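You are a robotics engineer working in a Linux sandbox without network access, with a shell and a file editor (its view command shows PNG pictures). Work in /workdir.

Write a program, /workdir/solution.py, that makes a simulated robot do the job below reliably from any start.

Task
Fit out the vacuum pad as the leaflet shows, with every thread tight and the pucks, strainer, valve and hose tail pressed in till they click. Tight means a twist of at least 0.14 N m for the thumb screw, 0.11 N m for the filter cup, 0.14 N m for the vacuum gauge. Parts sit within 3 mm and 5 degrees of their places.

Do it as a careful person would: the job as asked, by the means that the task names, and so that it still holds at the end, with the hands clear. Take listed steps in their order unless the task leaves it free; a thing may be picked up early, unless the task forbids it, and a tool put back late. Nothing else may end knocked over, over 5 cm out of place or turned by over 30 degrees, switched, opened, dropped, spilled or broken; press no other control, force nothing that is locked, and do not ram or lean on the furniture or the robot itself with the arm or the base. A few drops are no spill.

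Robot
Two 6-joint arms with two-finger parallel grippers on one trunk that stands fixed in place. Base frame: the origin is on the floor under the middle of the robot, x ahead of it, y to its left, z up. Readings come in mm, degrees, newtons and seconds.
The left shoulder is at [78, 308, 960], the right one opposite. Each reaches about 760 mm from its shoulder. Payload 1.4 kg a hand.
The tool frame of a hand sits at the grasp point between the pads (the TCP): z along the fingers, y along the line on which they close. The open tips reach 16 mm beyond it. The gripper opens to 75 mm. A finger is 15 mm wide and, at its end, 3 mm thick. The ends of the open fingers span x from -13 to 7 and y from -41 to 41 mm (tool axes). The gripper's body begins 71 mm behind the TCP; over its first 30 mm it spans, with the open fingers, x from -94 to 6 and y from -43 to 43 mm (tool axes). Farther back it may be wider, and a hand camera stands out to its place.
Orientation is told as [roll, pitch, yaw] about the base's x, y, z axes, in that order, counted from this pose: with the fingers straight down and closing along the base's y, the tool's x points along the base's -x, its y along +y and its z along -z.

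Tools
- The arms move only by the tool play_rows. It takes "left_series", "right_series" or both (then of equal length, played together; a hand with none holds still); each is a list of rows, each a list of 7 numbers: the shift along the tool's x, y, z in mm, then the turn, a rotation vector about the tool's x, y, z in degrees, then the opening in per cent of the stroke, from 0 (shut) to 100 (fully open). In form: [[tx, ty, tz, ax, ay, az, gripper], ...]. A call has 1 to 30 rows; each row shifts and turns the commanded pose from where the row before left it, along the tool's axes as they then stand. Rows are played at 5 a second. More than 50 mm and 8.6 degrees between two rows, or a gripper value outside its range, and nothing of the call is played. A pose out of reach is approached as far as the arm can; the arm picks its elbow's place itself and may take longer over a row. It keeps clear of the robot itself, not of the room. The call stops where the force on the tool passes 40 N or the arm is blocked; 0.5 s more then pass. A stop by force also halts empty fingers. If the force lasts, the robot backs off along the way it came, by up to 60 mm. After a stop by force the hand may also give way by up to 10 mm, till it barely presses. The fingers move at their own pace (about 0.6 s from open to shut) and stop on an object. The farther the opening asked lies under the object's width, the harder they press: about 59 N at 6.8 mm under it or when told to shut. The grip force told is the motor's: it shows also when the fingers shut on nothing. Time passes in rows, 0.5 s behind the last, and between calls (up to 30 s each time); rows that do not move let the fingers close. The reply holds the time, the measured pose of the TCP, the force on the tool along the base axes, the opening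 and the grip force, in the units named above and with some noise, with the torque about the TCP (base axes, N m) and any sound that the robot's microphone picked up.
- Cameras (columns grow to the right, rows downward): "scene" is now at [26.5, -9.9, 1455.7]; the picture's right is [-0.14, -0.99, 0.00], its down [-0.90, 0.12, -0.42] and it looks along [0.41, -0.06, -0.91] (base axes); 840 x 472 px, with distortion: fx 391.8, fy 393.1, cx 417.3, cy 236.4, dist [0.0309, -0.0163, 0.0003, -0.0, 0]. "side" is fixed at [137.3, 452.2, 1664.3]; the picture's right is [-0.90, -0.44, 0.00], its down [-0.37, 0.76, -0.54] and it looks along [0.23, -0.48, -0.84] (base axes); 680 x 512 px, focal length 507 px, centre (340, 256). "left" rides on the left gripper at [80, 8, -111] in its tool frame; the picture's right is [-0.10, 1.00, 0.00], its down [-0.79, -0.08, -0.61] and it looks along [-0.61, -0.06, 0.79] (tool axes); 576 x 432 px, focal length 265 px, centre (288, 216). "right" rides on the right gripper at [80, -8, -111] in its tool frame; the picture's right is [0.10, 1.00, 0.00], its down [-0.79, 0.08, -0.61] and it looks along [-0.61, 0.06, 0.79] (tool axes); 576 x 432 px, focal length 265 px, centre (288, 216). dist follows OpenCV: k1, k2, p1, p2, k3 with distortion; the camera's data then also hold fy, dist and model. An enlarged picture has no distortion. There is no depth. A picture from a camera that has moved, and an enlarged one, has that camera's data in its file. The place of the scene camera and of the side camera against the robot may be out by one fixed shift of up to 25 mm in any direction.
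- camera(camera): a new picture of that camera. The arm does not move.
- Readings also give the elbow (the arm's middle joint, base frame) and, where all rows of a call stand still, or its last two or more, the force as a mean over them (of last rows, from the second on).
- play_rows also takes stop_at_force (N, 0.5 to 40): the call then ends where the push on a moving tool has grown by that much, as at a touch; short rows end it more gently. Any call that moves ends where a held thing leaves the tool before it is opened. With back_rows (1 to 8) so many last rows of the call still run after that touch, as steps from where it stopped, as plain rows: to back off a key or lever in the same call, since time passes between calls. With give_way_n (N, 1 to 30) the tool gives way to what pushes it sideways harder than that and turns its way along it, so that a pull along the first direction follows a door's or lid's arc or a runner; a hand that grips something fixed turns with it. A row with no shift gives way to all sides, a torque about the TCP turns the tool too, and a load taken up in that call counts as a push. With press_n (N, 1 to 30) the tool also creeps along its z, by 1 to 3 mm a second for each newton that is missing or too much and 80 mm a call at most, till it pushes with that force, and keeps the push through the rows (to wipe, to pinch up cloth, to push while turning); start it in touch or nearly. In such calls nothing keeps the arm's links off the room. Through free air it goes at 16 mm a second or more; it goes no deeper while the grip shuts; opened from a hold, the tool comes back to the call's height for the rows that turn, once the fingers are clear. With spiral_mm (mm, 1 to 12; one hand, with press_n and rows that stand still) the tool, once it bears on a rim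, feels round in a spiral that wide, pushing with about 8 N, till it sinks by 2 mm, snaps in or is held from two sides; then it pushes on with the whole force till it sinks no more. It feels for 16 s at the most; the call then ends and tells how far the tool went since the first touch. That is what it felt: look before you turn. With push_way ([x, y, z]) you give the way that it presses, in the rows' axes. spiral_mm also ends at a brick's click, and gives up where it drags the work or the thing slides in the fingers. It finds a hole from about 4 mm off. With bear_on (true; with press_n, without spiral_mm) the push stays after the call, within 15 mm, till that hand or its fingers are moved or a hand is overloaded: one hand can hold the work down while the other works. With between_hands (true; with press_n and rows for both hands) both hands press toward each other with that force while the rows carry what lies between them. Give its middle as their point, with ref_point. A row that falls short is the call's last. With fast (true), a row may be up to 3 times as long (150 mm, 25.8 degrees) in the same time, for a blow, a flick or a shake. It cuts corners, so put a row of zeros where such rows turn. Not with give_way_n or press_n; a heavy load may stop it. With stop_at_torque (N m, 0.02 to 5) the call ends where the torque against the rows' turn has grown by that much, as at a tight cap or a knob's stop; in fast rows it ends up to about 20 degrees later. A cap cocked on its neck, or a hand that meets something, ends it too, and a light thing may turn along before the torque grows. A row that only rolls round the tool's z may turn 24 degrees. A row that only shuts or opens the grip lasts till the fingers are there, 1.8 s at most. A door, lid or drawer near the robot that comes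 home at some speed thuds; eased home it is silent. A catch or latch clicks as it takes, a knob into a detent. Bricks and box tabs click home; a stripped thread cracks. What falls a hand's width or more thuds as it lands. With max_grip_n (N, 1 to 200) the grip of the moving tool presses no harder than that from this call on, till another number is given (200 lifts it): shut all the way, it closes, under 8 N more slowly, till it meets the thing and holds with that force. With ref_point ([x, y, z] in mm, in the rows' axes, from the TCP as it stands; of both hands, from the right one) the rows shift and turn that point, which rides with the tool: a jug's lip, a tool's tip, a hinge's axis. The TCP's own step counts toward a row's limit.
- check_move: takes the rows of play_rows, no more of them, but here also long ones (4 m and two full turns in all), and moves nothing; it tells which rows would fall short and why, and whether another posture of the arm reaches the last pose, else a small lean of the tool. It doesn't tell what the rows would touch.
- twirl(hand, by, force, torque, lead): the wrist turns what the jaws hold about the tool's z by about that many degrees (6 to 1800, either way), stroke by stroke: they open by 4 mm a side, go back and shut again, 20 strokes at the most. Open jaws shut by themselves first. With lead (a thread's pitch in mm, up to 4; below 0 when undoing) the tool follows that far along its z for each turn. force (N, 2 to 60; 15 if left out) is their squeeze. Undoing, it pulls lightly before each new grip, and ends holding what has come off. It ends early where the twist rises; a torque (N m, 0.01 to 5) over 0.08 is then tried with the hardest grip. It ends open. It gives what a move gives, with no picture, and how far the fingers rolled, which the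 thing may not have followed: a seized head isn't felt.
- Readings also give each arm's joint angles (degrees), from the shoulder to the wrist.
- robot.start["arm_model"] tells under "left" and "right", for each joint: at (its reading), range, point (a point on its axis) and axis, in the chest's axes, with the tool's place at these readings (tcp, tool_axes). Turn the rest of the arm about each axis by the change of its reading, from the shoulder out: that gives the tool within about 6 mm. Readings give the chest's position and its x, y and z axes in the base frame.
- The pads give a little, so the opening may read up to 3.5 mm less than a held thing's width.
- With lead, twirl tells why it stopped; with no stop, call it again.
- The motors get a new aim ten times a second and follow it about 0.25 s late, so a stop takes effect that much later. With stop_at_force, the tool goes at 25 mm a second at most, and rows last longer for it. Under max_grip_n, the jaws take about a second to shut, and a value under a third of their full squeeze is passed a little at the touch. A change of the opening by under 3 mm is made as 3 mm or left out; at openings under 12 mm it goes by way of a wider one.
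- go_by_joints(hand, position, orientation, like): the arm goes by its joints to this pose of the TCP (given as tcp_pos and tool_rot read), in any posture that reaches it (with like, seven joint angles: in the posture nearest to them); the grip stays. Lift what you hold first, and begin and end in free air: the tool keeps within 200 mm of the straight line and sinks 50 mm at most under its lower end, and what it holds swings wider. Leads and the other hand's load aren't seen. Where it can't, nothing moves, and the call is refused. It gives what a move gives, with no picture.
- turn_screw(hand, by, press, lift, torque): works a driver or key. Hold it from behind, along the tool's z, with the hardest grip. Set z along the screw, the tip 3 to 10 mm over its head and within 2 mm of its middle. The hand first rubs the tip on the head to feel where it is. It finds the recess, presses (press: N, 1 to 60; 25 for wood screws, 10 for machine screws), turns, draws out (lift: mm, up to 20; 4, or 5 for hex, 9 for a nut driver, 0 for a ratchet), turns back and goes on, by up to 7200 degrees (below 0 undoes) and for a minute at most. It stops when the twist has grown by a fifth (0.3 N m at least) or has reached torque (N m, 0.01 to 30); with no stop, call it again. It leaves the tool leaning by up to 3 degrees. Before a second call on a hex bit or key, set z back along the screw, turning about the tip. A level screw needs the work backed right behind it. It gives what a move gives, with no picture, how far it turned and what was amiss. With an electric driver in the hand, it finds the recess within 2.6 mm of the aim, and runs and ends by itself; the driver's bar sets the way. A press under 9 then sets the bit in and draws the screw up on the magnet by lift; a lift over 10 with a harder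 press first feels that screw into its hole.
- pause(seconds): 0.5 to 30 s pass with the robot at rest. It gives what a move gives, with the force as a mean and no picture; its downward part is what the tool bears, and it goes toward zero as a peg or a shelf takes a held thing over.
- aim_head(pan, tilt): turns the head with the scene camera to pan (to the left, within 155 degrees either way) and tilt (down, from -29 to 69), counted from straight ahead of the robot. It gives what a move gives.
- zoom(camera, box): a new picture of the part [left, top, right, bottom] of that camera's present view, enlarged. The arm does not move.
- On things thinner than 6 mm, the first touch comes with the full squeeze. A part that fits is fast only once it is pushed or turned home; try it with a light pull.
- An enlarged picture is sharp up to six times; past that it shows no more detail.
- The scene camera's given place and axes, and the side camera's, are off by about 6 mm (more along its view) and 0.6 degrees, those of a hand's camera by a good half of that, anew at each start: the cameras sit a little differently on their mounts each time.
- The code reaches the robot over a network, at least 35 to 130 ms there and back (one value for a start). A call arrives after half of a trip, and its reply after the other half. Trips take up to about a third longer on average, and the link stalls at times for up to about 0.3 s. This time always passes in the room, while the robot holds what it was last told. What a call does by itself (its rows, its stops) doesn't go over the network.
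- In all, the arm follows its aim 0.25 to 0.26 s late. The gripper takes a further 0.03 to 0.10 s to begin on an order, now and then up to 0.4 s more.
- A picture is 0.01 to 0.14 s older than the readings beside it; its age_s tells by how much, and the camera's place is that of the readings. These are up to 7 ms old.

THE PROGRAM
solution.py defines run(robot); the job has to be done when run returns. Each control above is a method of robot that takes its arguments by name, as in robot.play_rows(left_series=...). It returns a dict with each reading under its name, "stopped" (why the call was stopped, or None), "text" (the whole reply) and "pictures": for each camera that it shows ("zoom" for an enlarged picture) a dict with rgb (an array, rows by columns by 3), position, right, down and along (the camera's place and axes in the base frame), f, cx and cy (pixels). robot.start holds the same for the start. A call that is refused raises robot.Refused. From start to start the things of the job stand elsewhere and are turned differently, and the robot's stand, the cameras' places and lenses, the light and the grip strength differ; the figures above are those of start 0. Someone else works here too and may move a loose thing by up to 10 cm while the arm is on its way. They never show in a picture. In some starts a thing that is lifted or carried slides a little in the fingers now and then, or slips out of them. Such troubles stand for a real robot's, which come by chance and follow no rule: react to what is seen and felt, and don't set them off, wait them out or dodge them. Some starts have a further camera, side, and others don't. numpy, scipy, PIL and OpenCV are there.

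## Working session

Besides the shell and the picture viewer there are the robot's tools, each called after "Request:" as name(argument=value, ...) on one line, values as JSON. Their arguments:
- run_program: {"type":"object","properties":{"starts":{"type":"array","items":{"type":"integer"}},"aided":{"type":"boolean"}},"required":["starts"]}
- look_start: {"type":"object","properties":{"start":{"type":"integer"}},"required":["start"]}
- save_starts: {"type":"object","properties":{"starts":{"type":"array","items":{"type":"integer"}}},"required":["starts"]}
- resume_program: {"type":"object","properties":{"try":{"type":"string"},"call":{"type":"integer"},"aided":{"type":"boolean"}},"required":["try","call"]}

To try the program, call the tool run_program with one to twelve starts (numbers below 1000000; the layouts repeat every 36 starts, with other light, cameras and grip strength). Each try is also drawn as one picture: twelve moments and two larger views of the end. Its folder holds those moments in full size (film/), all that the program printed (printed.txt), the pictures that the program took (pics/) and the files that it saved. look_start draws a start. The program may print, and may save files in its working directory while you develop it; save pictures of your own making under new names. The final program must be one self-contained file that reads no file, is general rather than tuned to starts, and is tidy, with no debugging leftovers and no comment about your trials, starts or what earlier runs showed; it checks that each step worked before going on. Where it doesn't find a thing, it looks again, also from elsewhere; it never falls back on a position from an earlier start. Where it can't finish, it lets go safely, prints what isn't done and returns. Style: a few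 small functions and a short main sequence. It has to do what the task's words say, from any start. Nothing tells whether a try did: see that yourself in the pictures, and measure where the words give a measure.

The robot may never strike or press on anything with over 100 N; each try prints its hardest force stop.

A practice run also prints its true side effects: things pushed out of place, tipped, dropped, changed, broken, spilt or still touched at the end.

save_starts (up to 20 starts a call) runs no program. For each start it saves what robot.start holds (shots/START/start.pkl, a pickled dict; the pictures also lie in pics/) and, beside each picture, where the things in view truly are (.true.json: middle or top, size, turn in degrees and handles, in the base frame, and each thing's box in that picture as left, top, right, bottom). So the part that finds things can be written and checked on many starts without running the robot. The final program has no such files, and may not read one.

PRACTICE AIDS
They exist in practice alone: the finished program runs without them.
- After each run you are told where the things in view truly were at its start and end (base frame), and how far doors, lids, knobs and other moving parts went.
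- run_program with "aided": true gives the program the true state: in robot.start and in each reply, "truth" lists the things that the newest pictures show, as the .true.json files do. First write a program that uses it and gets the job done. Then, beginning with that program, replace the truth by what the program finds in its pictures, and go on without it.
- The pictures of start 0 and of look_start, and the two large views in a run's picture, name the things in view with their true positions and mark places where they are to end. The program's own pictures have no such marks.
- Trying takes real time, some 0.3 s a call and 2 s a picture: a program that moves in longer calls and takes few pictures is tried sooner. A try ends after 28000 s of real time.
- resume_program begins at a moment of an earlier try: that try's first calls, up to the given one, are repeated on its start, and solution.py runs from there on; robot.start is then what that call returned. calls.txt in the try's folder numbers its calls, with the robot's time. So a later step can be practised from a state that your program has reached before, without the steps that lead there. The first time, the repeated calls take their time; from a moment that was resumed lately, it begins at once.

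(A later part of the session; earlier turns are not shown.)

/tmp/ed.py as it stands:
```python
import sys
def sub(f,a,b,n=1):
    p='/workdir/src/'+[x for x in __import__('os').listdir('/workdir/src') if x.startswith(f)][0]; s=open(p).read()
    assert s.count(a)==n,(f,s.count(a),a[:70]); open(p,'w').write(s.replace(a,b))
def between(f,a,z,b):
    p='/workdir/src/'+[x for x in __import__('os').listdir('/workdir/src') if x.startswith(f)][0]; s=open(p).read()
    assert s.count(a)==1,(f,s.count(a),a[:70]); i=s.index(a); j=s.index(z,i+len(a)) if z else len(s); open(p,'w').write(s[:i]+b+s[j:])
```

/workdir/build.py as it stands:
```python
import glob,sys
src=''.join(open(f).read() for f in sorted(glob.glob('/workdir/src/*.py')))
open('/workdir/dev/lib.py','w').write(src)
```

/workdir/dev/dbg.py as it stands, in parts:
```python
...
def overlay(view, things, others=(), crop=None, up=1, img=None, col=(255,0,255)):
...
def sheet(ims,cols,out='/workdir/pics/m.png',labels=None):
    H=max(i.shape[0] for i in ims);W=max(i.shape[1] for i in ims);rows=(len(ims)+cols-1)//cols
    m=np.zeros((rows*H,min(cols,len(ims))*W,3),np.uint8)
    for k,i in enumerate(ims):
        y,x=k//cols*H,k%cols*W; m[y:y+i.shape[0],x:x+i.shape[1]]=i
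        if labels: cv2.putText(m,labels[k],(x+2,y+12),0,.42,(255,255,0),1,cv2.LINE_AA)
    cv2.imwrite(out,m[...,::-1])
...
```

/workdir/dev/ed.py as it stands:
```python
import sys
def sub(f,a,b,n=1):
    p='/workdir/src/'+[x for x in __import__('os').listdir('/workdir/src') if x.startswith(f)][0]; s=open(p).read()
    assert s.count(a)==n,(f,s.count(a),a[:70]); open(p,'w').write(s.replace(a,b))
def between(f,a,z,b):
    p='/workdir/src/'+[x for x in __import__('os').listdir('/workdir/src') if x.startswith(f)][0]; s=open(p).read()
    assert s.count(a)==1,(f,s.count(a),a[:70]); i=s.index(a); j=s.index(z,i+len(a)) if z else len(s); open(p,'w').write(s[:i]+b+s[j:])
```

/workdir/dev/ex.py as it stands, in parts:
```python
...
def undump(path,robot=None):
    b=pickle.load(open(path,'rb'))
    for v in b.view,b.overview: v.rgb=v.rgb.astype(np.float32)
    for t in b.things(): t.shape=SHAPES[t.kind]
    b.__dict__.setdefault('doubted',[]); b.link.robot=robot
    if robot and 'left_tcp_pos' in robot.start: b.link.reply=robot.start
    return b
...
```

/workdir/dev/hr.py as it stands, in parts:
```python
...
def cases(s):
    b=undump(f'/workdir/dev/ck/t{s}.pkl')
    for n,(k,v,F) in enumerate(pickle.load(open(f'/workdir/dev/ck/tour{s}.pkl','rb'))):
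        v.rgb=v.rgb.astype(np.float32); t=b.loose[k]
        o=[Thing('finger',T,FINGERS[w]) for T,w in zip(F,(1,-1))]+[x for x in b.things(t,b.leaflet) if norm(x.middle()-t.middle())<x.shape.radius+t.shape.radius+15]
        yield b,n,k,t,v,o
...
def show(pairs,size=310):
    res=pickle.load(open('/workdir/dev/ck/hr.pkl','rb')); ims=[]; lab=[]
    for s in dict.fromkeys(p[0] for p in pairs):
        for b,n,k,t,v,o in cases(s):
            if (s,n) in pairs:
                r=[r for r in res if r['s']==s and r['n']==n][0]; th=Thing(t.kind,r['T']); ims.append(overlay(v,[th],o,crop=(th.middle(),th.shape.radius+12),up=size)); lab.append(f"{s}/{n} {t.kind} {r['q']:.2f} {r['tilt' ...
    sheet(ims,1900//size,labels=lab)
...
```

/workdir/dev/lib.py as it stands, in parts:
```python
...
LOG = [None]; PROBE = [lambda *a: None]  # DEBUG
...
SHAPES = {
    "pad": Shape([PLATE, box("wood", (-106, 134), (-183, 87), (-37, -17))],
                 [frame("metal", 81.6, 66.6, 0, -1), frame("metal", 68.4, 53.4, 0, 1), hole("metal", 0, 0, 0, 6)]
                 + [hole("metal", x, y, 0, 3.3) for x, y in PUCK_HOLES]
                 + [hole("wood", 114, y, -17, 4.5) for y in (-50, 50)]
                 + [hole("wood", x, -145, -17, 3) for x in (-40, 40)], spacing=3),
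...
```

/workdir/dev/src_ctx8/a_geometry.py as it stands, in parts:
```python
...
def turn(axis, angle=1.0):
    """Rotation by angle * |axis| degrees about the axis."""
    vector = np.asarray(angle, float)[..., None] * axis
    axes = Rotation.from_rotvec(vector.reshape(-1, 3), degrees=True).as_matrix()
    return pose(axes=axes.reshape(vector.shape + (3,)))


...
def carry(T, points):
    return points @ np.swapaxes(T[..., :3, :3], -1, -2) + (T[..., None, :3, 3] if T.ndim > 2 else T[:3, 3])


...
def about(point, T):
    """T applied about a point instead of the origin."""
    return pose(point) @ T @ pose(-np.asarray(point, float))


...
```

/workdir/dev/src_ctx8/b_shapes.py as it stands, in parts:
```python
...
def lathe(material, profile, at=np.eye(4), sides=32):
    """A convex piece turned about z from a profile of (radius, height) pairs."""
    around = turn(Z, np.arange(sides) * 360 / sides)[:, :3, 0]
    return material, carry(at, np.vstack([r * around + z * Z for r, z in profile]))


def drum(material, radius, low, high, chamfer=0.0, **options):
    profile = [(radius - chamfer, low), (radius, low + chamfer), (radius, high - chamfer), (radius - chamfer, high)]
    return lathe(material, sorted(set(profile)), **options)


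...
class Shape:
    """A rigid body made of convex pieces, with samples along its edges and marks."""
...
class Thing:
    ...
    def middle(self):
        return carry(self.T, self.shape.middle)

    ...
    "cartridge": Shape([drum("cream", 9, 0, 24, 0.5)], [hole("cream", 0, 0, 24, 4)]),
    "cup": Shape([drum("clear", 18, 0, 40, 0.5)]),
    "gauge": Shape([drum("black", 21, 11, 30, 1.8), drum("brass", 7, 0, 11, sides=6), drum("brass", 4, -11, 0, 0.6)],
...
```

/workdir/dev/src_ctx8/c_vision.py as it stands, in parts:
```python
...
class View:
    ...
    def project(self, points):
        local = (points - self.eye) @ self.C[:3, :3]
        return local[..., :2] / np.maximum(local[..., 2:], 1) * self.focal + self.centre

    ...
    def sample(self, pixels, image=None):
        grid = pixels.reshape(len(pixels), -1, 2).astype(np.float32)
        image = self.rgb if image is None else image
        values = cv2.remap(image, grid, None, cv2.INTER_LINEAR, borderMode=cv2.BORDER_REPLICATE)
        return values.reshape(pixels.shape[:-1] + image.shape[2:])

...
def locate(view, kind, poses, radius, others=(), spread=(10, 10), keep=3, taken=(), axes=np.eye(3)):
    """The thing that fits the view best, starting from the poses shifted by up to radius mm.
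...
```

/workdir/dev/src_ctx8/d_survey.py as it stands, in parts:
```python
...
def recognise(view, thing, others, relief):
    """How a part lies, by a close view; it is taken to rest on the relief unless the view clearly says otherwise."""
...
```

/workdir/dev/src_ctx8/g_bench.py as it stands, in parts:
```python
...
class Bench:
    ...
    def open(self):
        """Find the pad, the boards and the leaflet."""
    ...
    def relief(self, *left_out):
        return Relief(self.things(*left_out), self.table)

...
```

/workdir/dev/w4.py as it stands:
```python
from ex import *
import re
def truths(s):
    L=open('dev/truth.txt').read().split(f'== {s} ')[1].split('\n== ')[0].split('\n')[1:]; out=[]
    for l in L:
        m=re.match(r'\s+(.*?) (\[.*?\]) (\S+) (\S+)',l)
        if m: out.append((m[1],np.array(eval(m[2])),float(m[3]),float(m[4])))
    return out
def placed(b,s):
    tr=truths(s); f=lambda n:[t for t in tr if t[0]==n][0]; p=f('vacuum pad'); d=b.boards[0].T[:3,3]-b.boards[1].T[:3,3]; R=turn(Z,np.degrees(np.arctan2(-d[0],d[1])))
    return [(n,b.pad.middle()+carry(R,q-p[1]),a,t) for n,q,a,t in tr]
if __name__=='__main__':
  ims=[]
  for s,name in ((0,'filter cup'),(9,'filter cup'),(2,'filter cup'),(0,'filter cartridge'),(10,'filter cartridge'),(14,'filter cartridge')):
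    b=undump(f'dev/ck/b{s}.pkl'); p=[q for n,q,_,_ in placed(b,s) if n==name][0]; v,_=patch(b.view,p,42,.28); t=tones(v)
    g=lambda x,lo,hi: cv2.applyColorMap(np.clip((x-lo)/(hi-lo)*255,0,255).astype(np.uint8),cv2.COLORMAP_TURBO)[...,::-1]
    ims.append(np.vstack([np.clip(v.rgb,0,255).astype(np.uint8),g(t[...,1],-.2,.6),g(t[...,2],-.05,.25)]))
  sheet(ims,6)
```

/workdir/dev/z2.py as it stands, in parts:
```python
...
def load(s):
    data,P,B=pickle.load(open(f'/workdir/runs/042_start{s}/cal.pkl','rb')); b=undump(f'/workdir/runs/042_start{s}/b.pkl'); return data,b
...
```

View /workdir/pics/m.png

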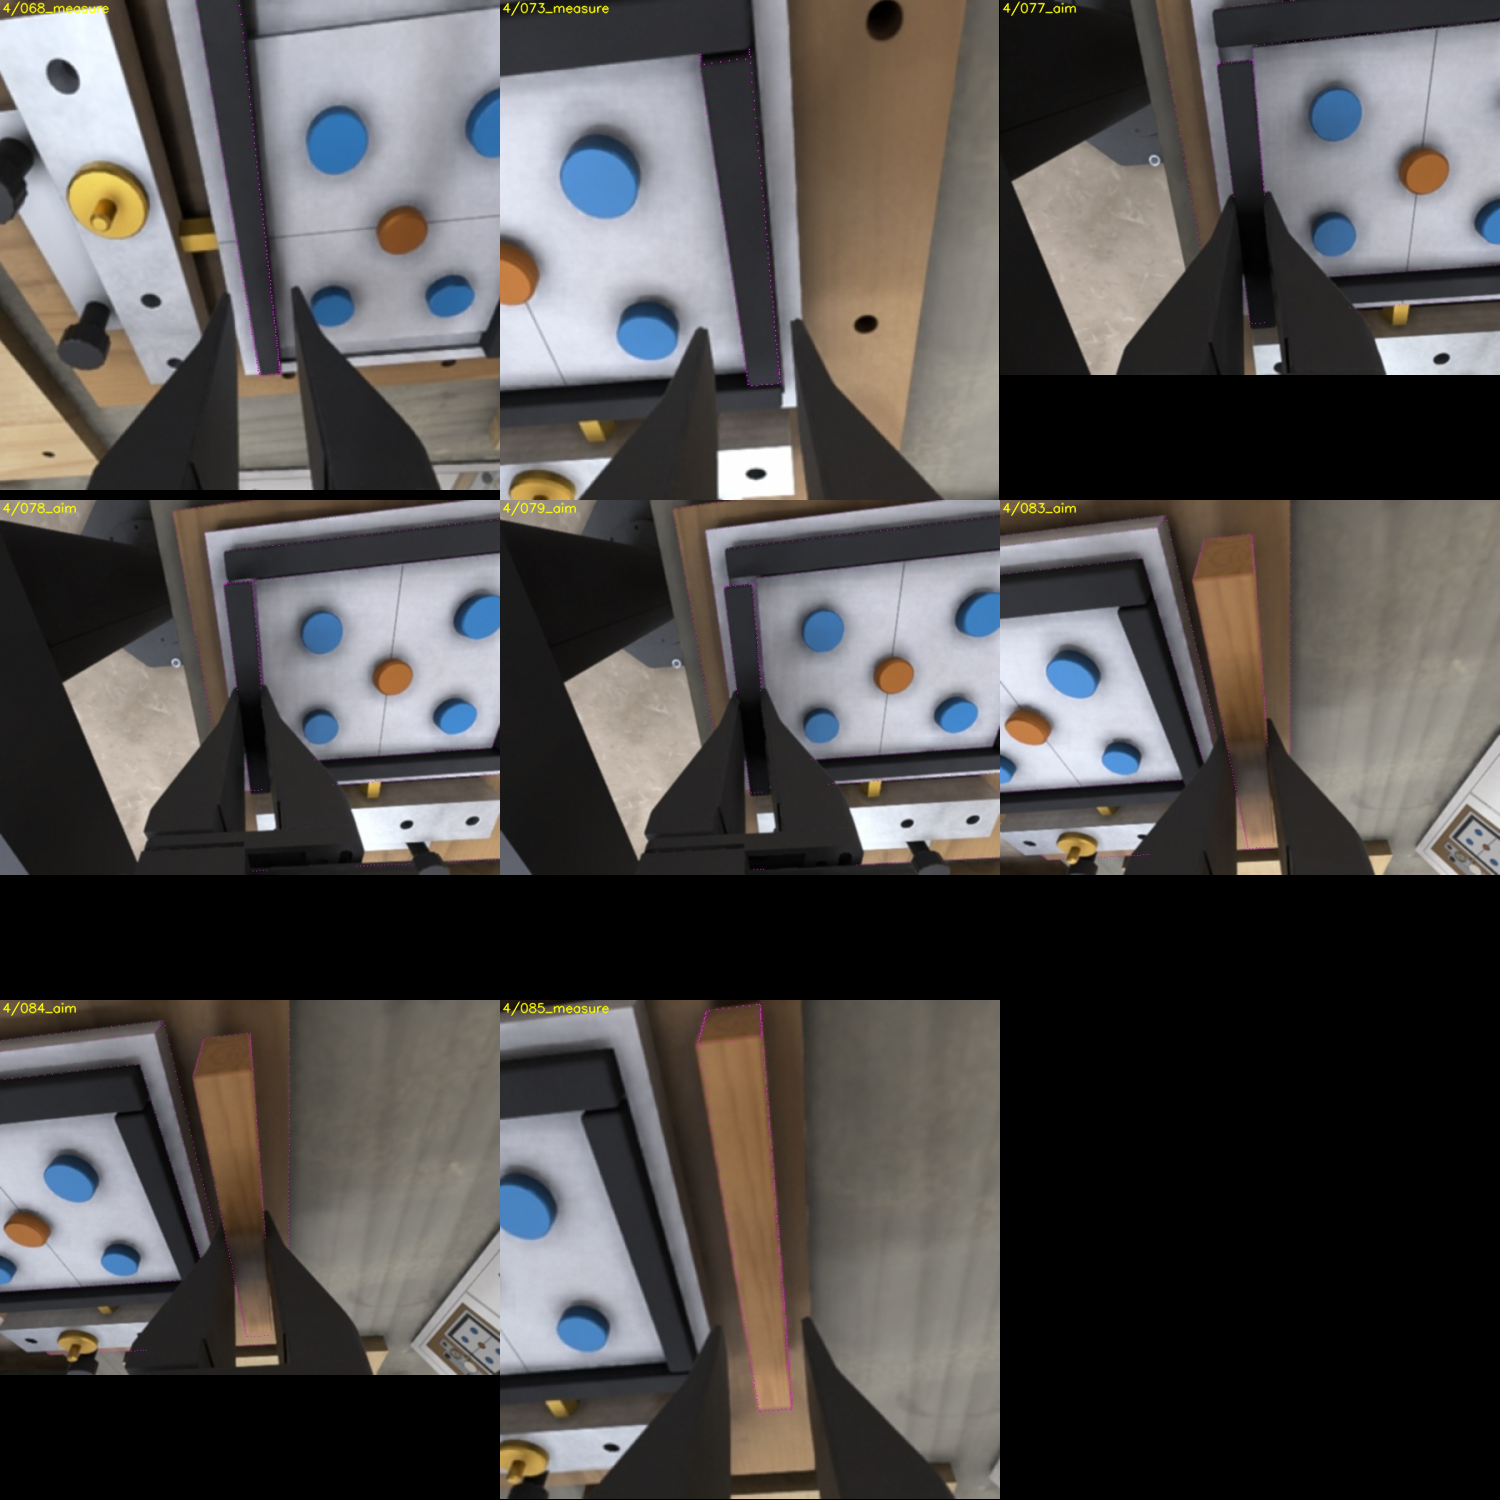

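```bash
cd /workdir; sed -n '/===== 11 short/,/===== 12/p' runs/044_start4/log.txt | grep -E 'lay|#7' | cut -c1-120 | head -16; echo; for f in runs/044*/log.txt runs/042*/log.txt; do awk '/=====/{if(n)printf "%s%d ",k,n; k=substr($3,1,1); n=0} /14.5/{if($1=="lay")n++} END{if(n)printf "%s%d",k,n; print ""}' $f; done
```

```text
   #74 inspect
   #75 hover
   #76 hover
   #77 aim
   #78 aim
  lay (0, np.float64(14.5), 4) [ 1.4 14.1  4.3 -0.1  0.5 -0. ] [-0.4, 0.6, 3.8]
  lay (-4, -3, 1.5, 16, 7) [ -0.6  -0.8   7.7 -16.   -6.2  -0.9] [0.4, 0.3, 0.3]
  lay (0.5, -3, 1.5, 16, 7) [  3.7  -0.7   7.4 -15.9  -6.4  -0.6] [-0.5, 4.8, 0.8]
  lay (0.5, -3, 1.5, 16) [  3.1  -2.1   3.6 -16.8   0.5  -0. ] [1.0, -2.2, 2.0]
  lay (0.5, 0.5, 0.5, 16) [  3.1   1.2   3.  -16.5   0.4  -0.2] [0.5, -1.1, 3.0]
  lay (0.5, 0.5, 0) [ 1.6 -0.1  4.  -0.9 -0.1 -0.8] [-0.3, 0.8, 3.2]
  lay (-1, 0, 0) [ 0.4 -1.   4.  -1.  -0.2 -0.7] [0.1, -2.4, 4.4]
  lay (0, -1, 0) [ 1.6 -2.4  3.6 -1.1  0.  -0.5] [-1.4, -0.3, 5.8]
  lay (1, 0, 0) [ 2.2 -1.3  3.4 -0.9  0.1 -0.4] [-0.3, 1.9, 4.8]
  lay (0, 1, 0) [ 1.8  0.1  3.8 -0.6 -0.1 -0.5] [2.0, -3.0, 6.1]
  lay (0, 0, 0) [ 1.  -1.2  3.4 -0.9  0.1 -0.4] [-0.3, 0.0, 5.4]

l1 s1 s1 
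l5 l1 s1 s2 
l1 l1 s1 s1 
l1 l1 s1 s1 
```

```bash
cd /workdir; cat > dev/lf.py <<'E'
import sys; sys.path.insert(0,'/workdir/dev')
from ex import *
ims=[]
for s in range(24):
    b=undump(f'/workdir/dev/ck/b{s}.pkl'); g=np.mgrid[0:1,-105:-217:-0.6,100:0:-0.6][:,0].T
    p=carry(b.leaflet.T@turn(Y,29),g); ims.append(np.clip(b.view.sample(b.view.project(p))*220/b.view.white,0,255).astype(np.uint8))
sheet(ims,8,'/workdir/pics/l.png',labels=[str(s) for s in range(24)])
import hr
ims=[]
for s in (9,2,4):
    for b,n,k,t,v,o in hr.cases(s):
        if t.kind=='cup': ims.append(overlay(v,[],crop=(t.middle(),38),up=380))
sheet(ims,4)
E
OMP_NUM_THREADS=1 python3 dev/lf.py; grep -h -i -A8 '"filter cup"' shots/9/pics/*scene.true.json | tr -d ' \n' | cut -c1-400; python3 - <<'E'
import json,glob
for s in range(24):
    t=json.load(open(glob.glob(f'/workdir/shots/{s}/pics/*scene.true.json')[0])); t=t['things'] if isinstance(t,dict) else t
    print(s,[(x['name'].split()[-1][:4],x['tilt']) for x in t if x.get('tilt',0)>5 and any(k in x['name'] for k in('cup','strip','fence','manif'))],end=' ')
E
```

```text
{"time_s":0.0,"things":[{"name":"vacuumpad","centre":[380.0,-40.0,758.0],"size":[270.0,240.0,37.0],"yaw":-90.0,"tilt":0,"foot_top_z":[740.0,777.0],"box":[374,207,502,309]},{"name":"longsealstrip","centre":[410.0,330.0,764.0],"size":[12.0,162.0,13.0],"yaw":-90.0,"tilt":0,"foot_top_z":[758.0,771.0],"box":[261,215,280,281]},{"name":"longsealstrip","centre":[410.0,286.0,764.0],"size":[12.0,162.0,13.0]
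0 [] 1 [] 2 [('stri', 34)] 3 [] 4 [('stri', 18), ('bloc', 10)] 5 [] 6 [('stri', 90)] 7 [] 8 [] 9 [('bloc', 12), ('cup', 90)] 10 [('bloc', 16)] 11 [] 12 [] 13 [('stri', 90), ('bloc', 12)] 14 [('stri', 180)] 15 [] 16 [] 17 [] 18 [('bloc', 13)] 19 [] 20 [('stri', 90)] 21 [] 22 [('stri', 16)] 23 [('bloc', 18)] 
```

View /workdir/pics/l.png

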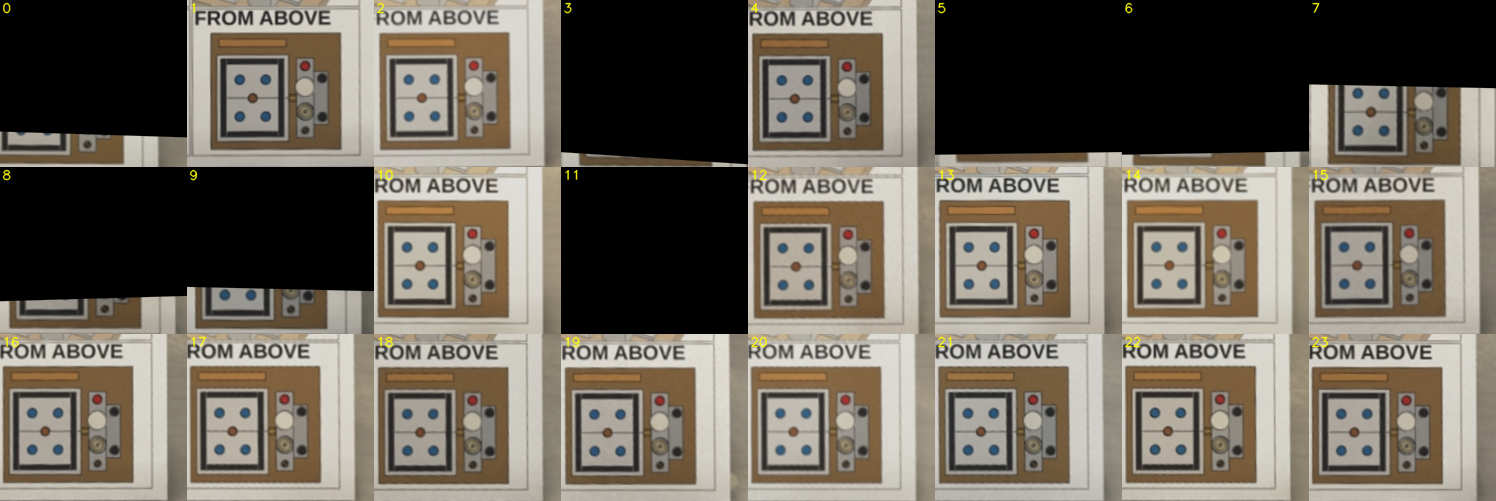

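View /workdir/pics/m.png

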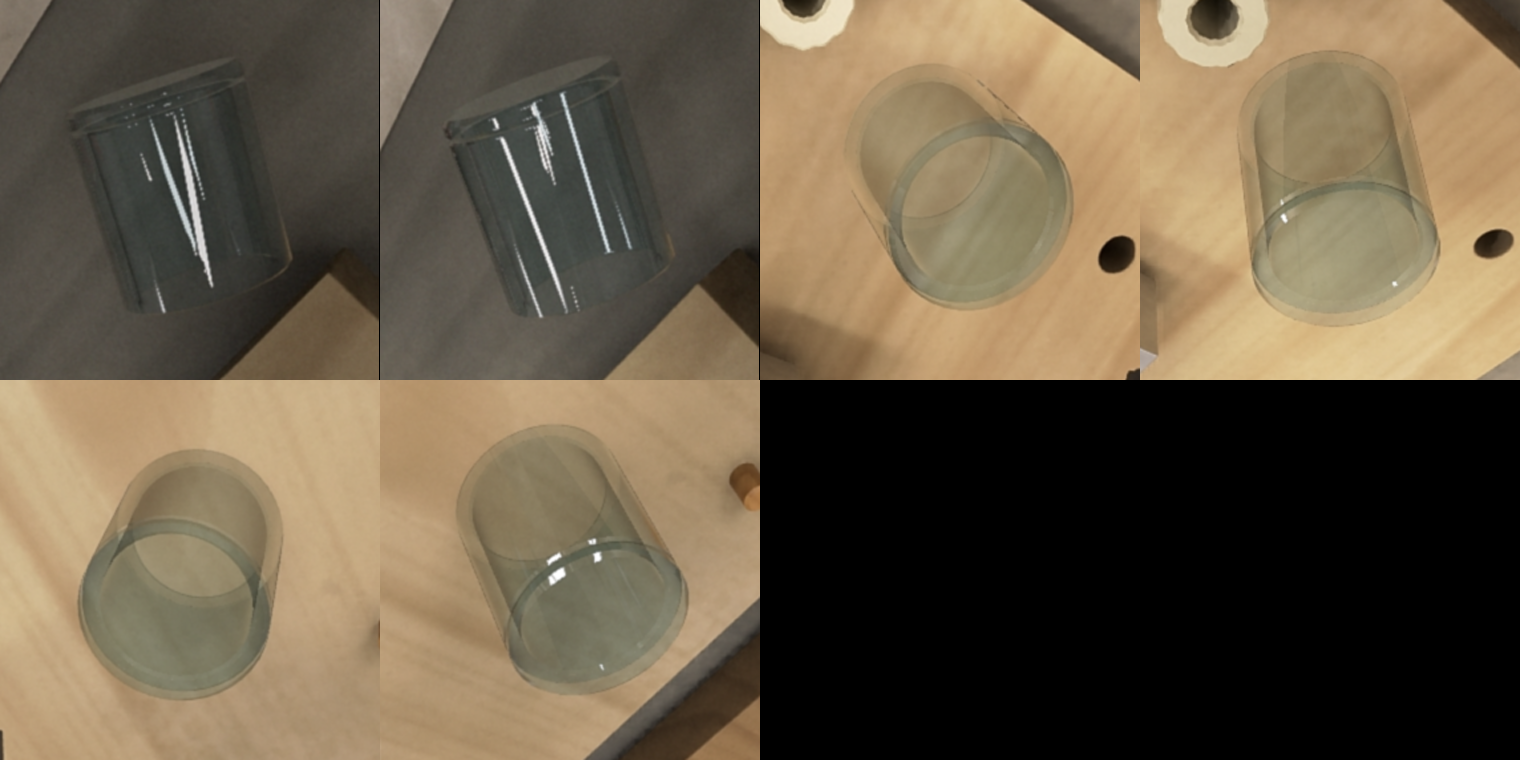

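```bash
cd /workdir; cat > dev/cu.py <<'E'
import sys; sys.path.insert(0,'/workdir/dev')
from ex import *
import hr,io
LOG[0]=io.StringIO()
C=[(s,b,t,v,o) for s in hr.STARTS for b,n,k,t,v,o in hr.cases(s) if t.kind=='cup']
R=[recognise(v,t,o,b.relief(t)) for s,b,t,v,o in C]
print([round(float(r.quality),2) for r in R])
flip=about(20*Z,turn(X,180))
for name,sh in (('37',Shape([drum("clear",18,0,40,.5),lathe("clear",[(17.4,37),(17.9,37.5),(17,38.5),(1,39)])])),('36',Shape([drum("clear",18,0,40,.5),lathe("clear",[(17.4,36),(17.9,36.5),(17,38.5),(1,39)])])),('two',Shape([drum("clear",18,0,36.8,.5),drum("clear",18,36.8,40,.5)]))):
    SHAPES['cup']=sh; out=[]
    for (s,b,t,v,o),r in zip(C,R):
        q=[locate(v,'cup',T[None],2,o,(2,1)).quality for T in (r.T,r.T@flip)]; out.append('%d:%.2f%+.3f'%(s,q[0],q[0]-q[1])+('' if s!=9 else str(r.T[:2,2].round(1))))
    print(name,*out)
print([ (C[k][3].project(carry(R[k].T,40*Z))-C[k][3].project(R[k].middle())).round() for k in range(len(C)) if C[k][0]==9])
E
OMP_NUM_THREADS=1 python3 dev/cu.py
```

```text
[0.46, 0.43, 0.75, 0.75, 0.67, 0.69, 0.79, 0.8, 0.76, 0.69, 0.73, 0.72, 0.76, 0.73, 0.72, 0.77, 0.73, 0.68, 0.78, 0.76]
37 1:0.38-0.058 1:0.37-0.041 2:0.72+0.125 2:0.73+0.080 3:0.66+0.031 3:0.66+0.047 4:0.76+0.065 4:0.74+0.060 6:0.71+0.053 6:0.65+0.018 9:0.57-0.132[ 0.8 -0.6] 9:0.53-0.089[ 0.8 -0.5] 10:0.74+0.067 10:0.70+0.066 16:0.69+0.073 16:0.74+0.063 22:0.70+0.048 22:0.65+0.036 23:0.75+0.078 23:0.71+0.052
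36 1:0.39-0.026 1:0.38-0.024 2:0.72+0.120 2:0.72+0.070 3:0.65+0.025 3:0.66+0.050 4:0.76+0.091 4:0.73+0.059 6:0.71+0.009 6:0.65+0.016 9:0.57-0.128[ 0.8 -0.6] 9:0.56-0.098[ 0.8 -0.5] 10:0.73+0.064 10:0.70+0.066 16:0.71+0.101 16:0.73+0.060 22:0.70+0.015 22:0.64+0.033 23:0.74+0.083 23:0.71+0.055
two 1:0.39-0.039 1:0.38-0.014 2:0.74+0.143 2:0.75+0.103 3:0.67+0.038 3:0.68+0.057 4:0.78+0.101 4:0.76+0.082 6:0.72+0.073 6:0.66+0.021 9:0.56-0.121[ 0.8 -0.6] 9:0.55-0.099[ 0.8 -0.5] 10:0.76+0.088 10:0.72+0.056 16:0.73+0.118 16:0.76+0.082 22:0.71+0.063 22:0.65-0.009 23:0.77+0.098 23:0.72+0.061
[array([20., 71.]), array([23., 69.])]
```

```bash
cd /workdir; cat > dev/p_a.py <<'E'
from ed import *
sub('b_','''Shape([drum("clear", 18, 0, 40, 0.5)])''','''Shape([drum("clear", 18, 0, 36.8, 0.5), drum("clear", 18, 36.8, 40, 0.5)])''')
E
cd dev; python3 p_a.py; cd ..; python3 build.py; OMP_NUM_THREADS=1 python3 dev/hr.py cup strainer gauge; OMP_NUM_THREADS=1 python3 - <<'E'
import sys; sys.path.insert(0,'/workdir/dev')
import hr,pickle
res=pickle.load(open('/workdir/dev/ck/hr.pkl','rb'))
hr.show([(r['s'],r['n']) for r in res if r['kind']=='cup' and r['s'] in(1,9) or r['kind']=='gauge' and r['q']<.56])
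E
```

```text
1 34 cup q0.52 sl33 tilt37(0,h0) [-1.5 23.8  5.6]  0.42 0.52 37.74
1 35 cup q0.41 sl43 tilt90(0,h0) [ 0.2  9.3 -2.8]  0.41 0.63 41.62
bad 2 of 60 time 1.8
gauge 20 [0.54, 0.61, 0.64]; straine 20 [0.75, 0.8, 0.85]; cup 18 [0.65, 0.67, 0.72]; 
```

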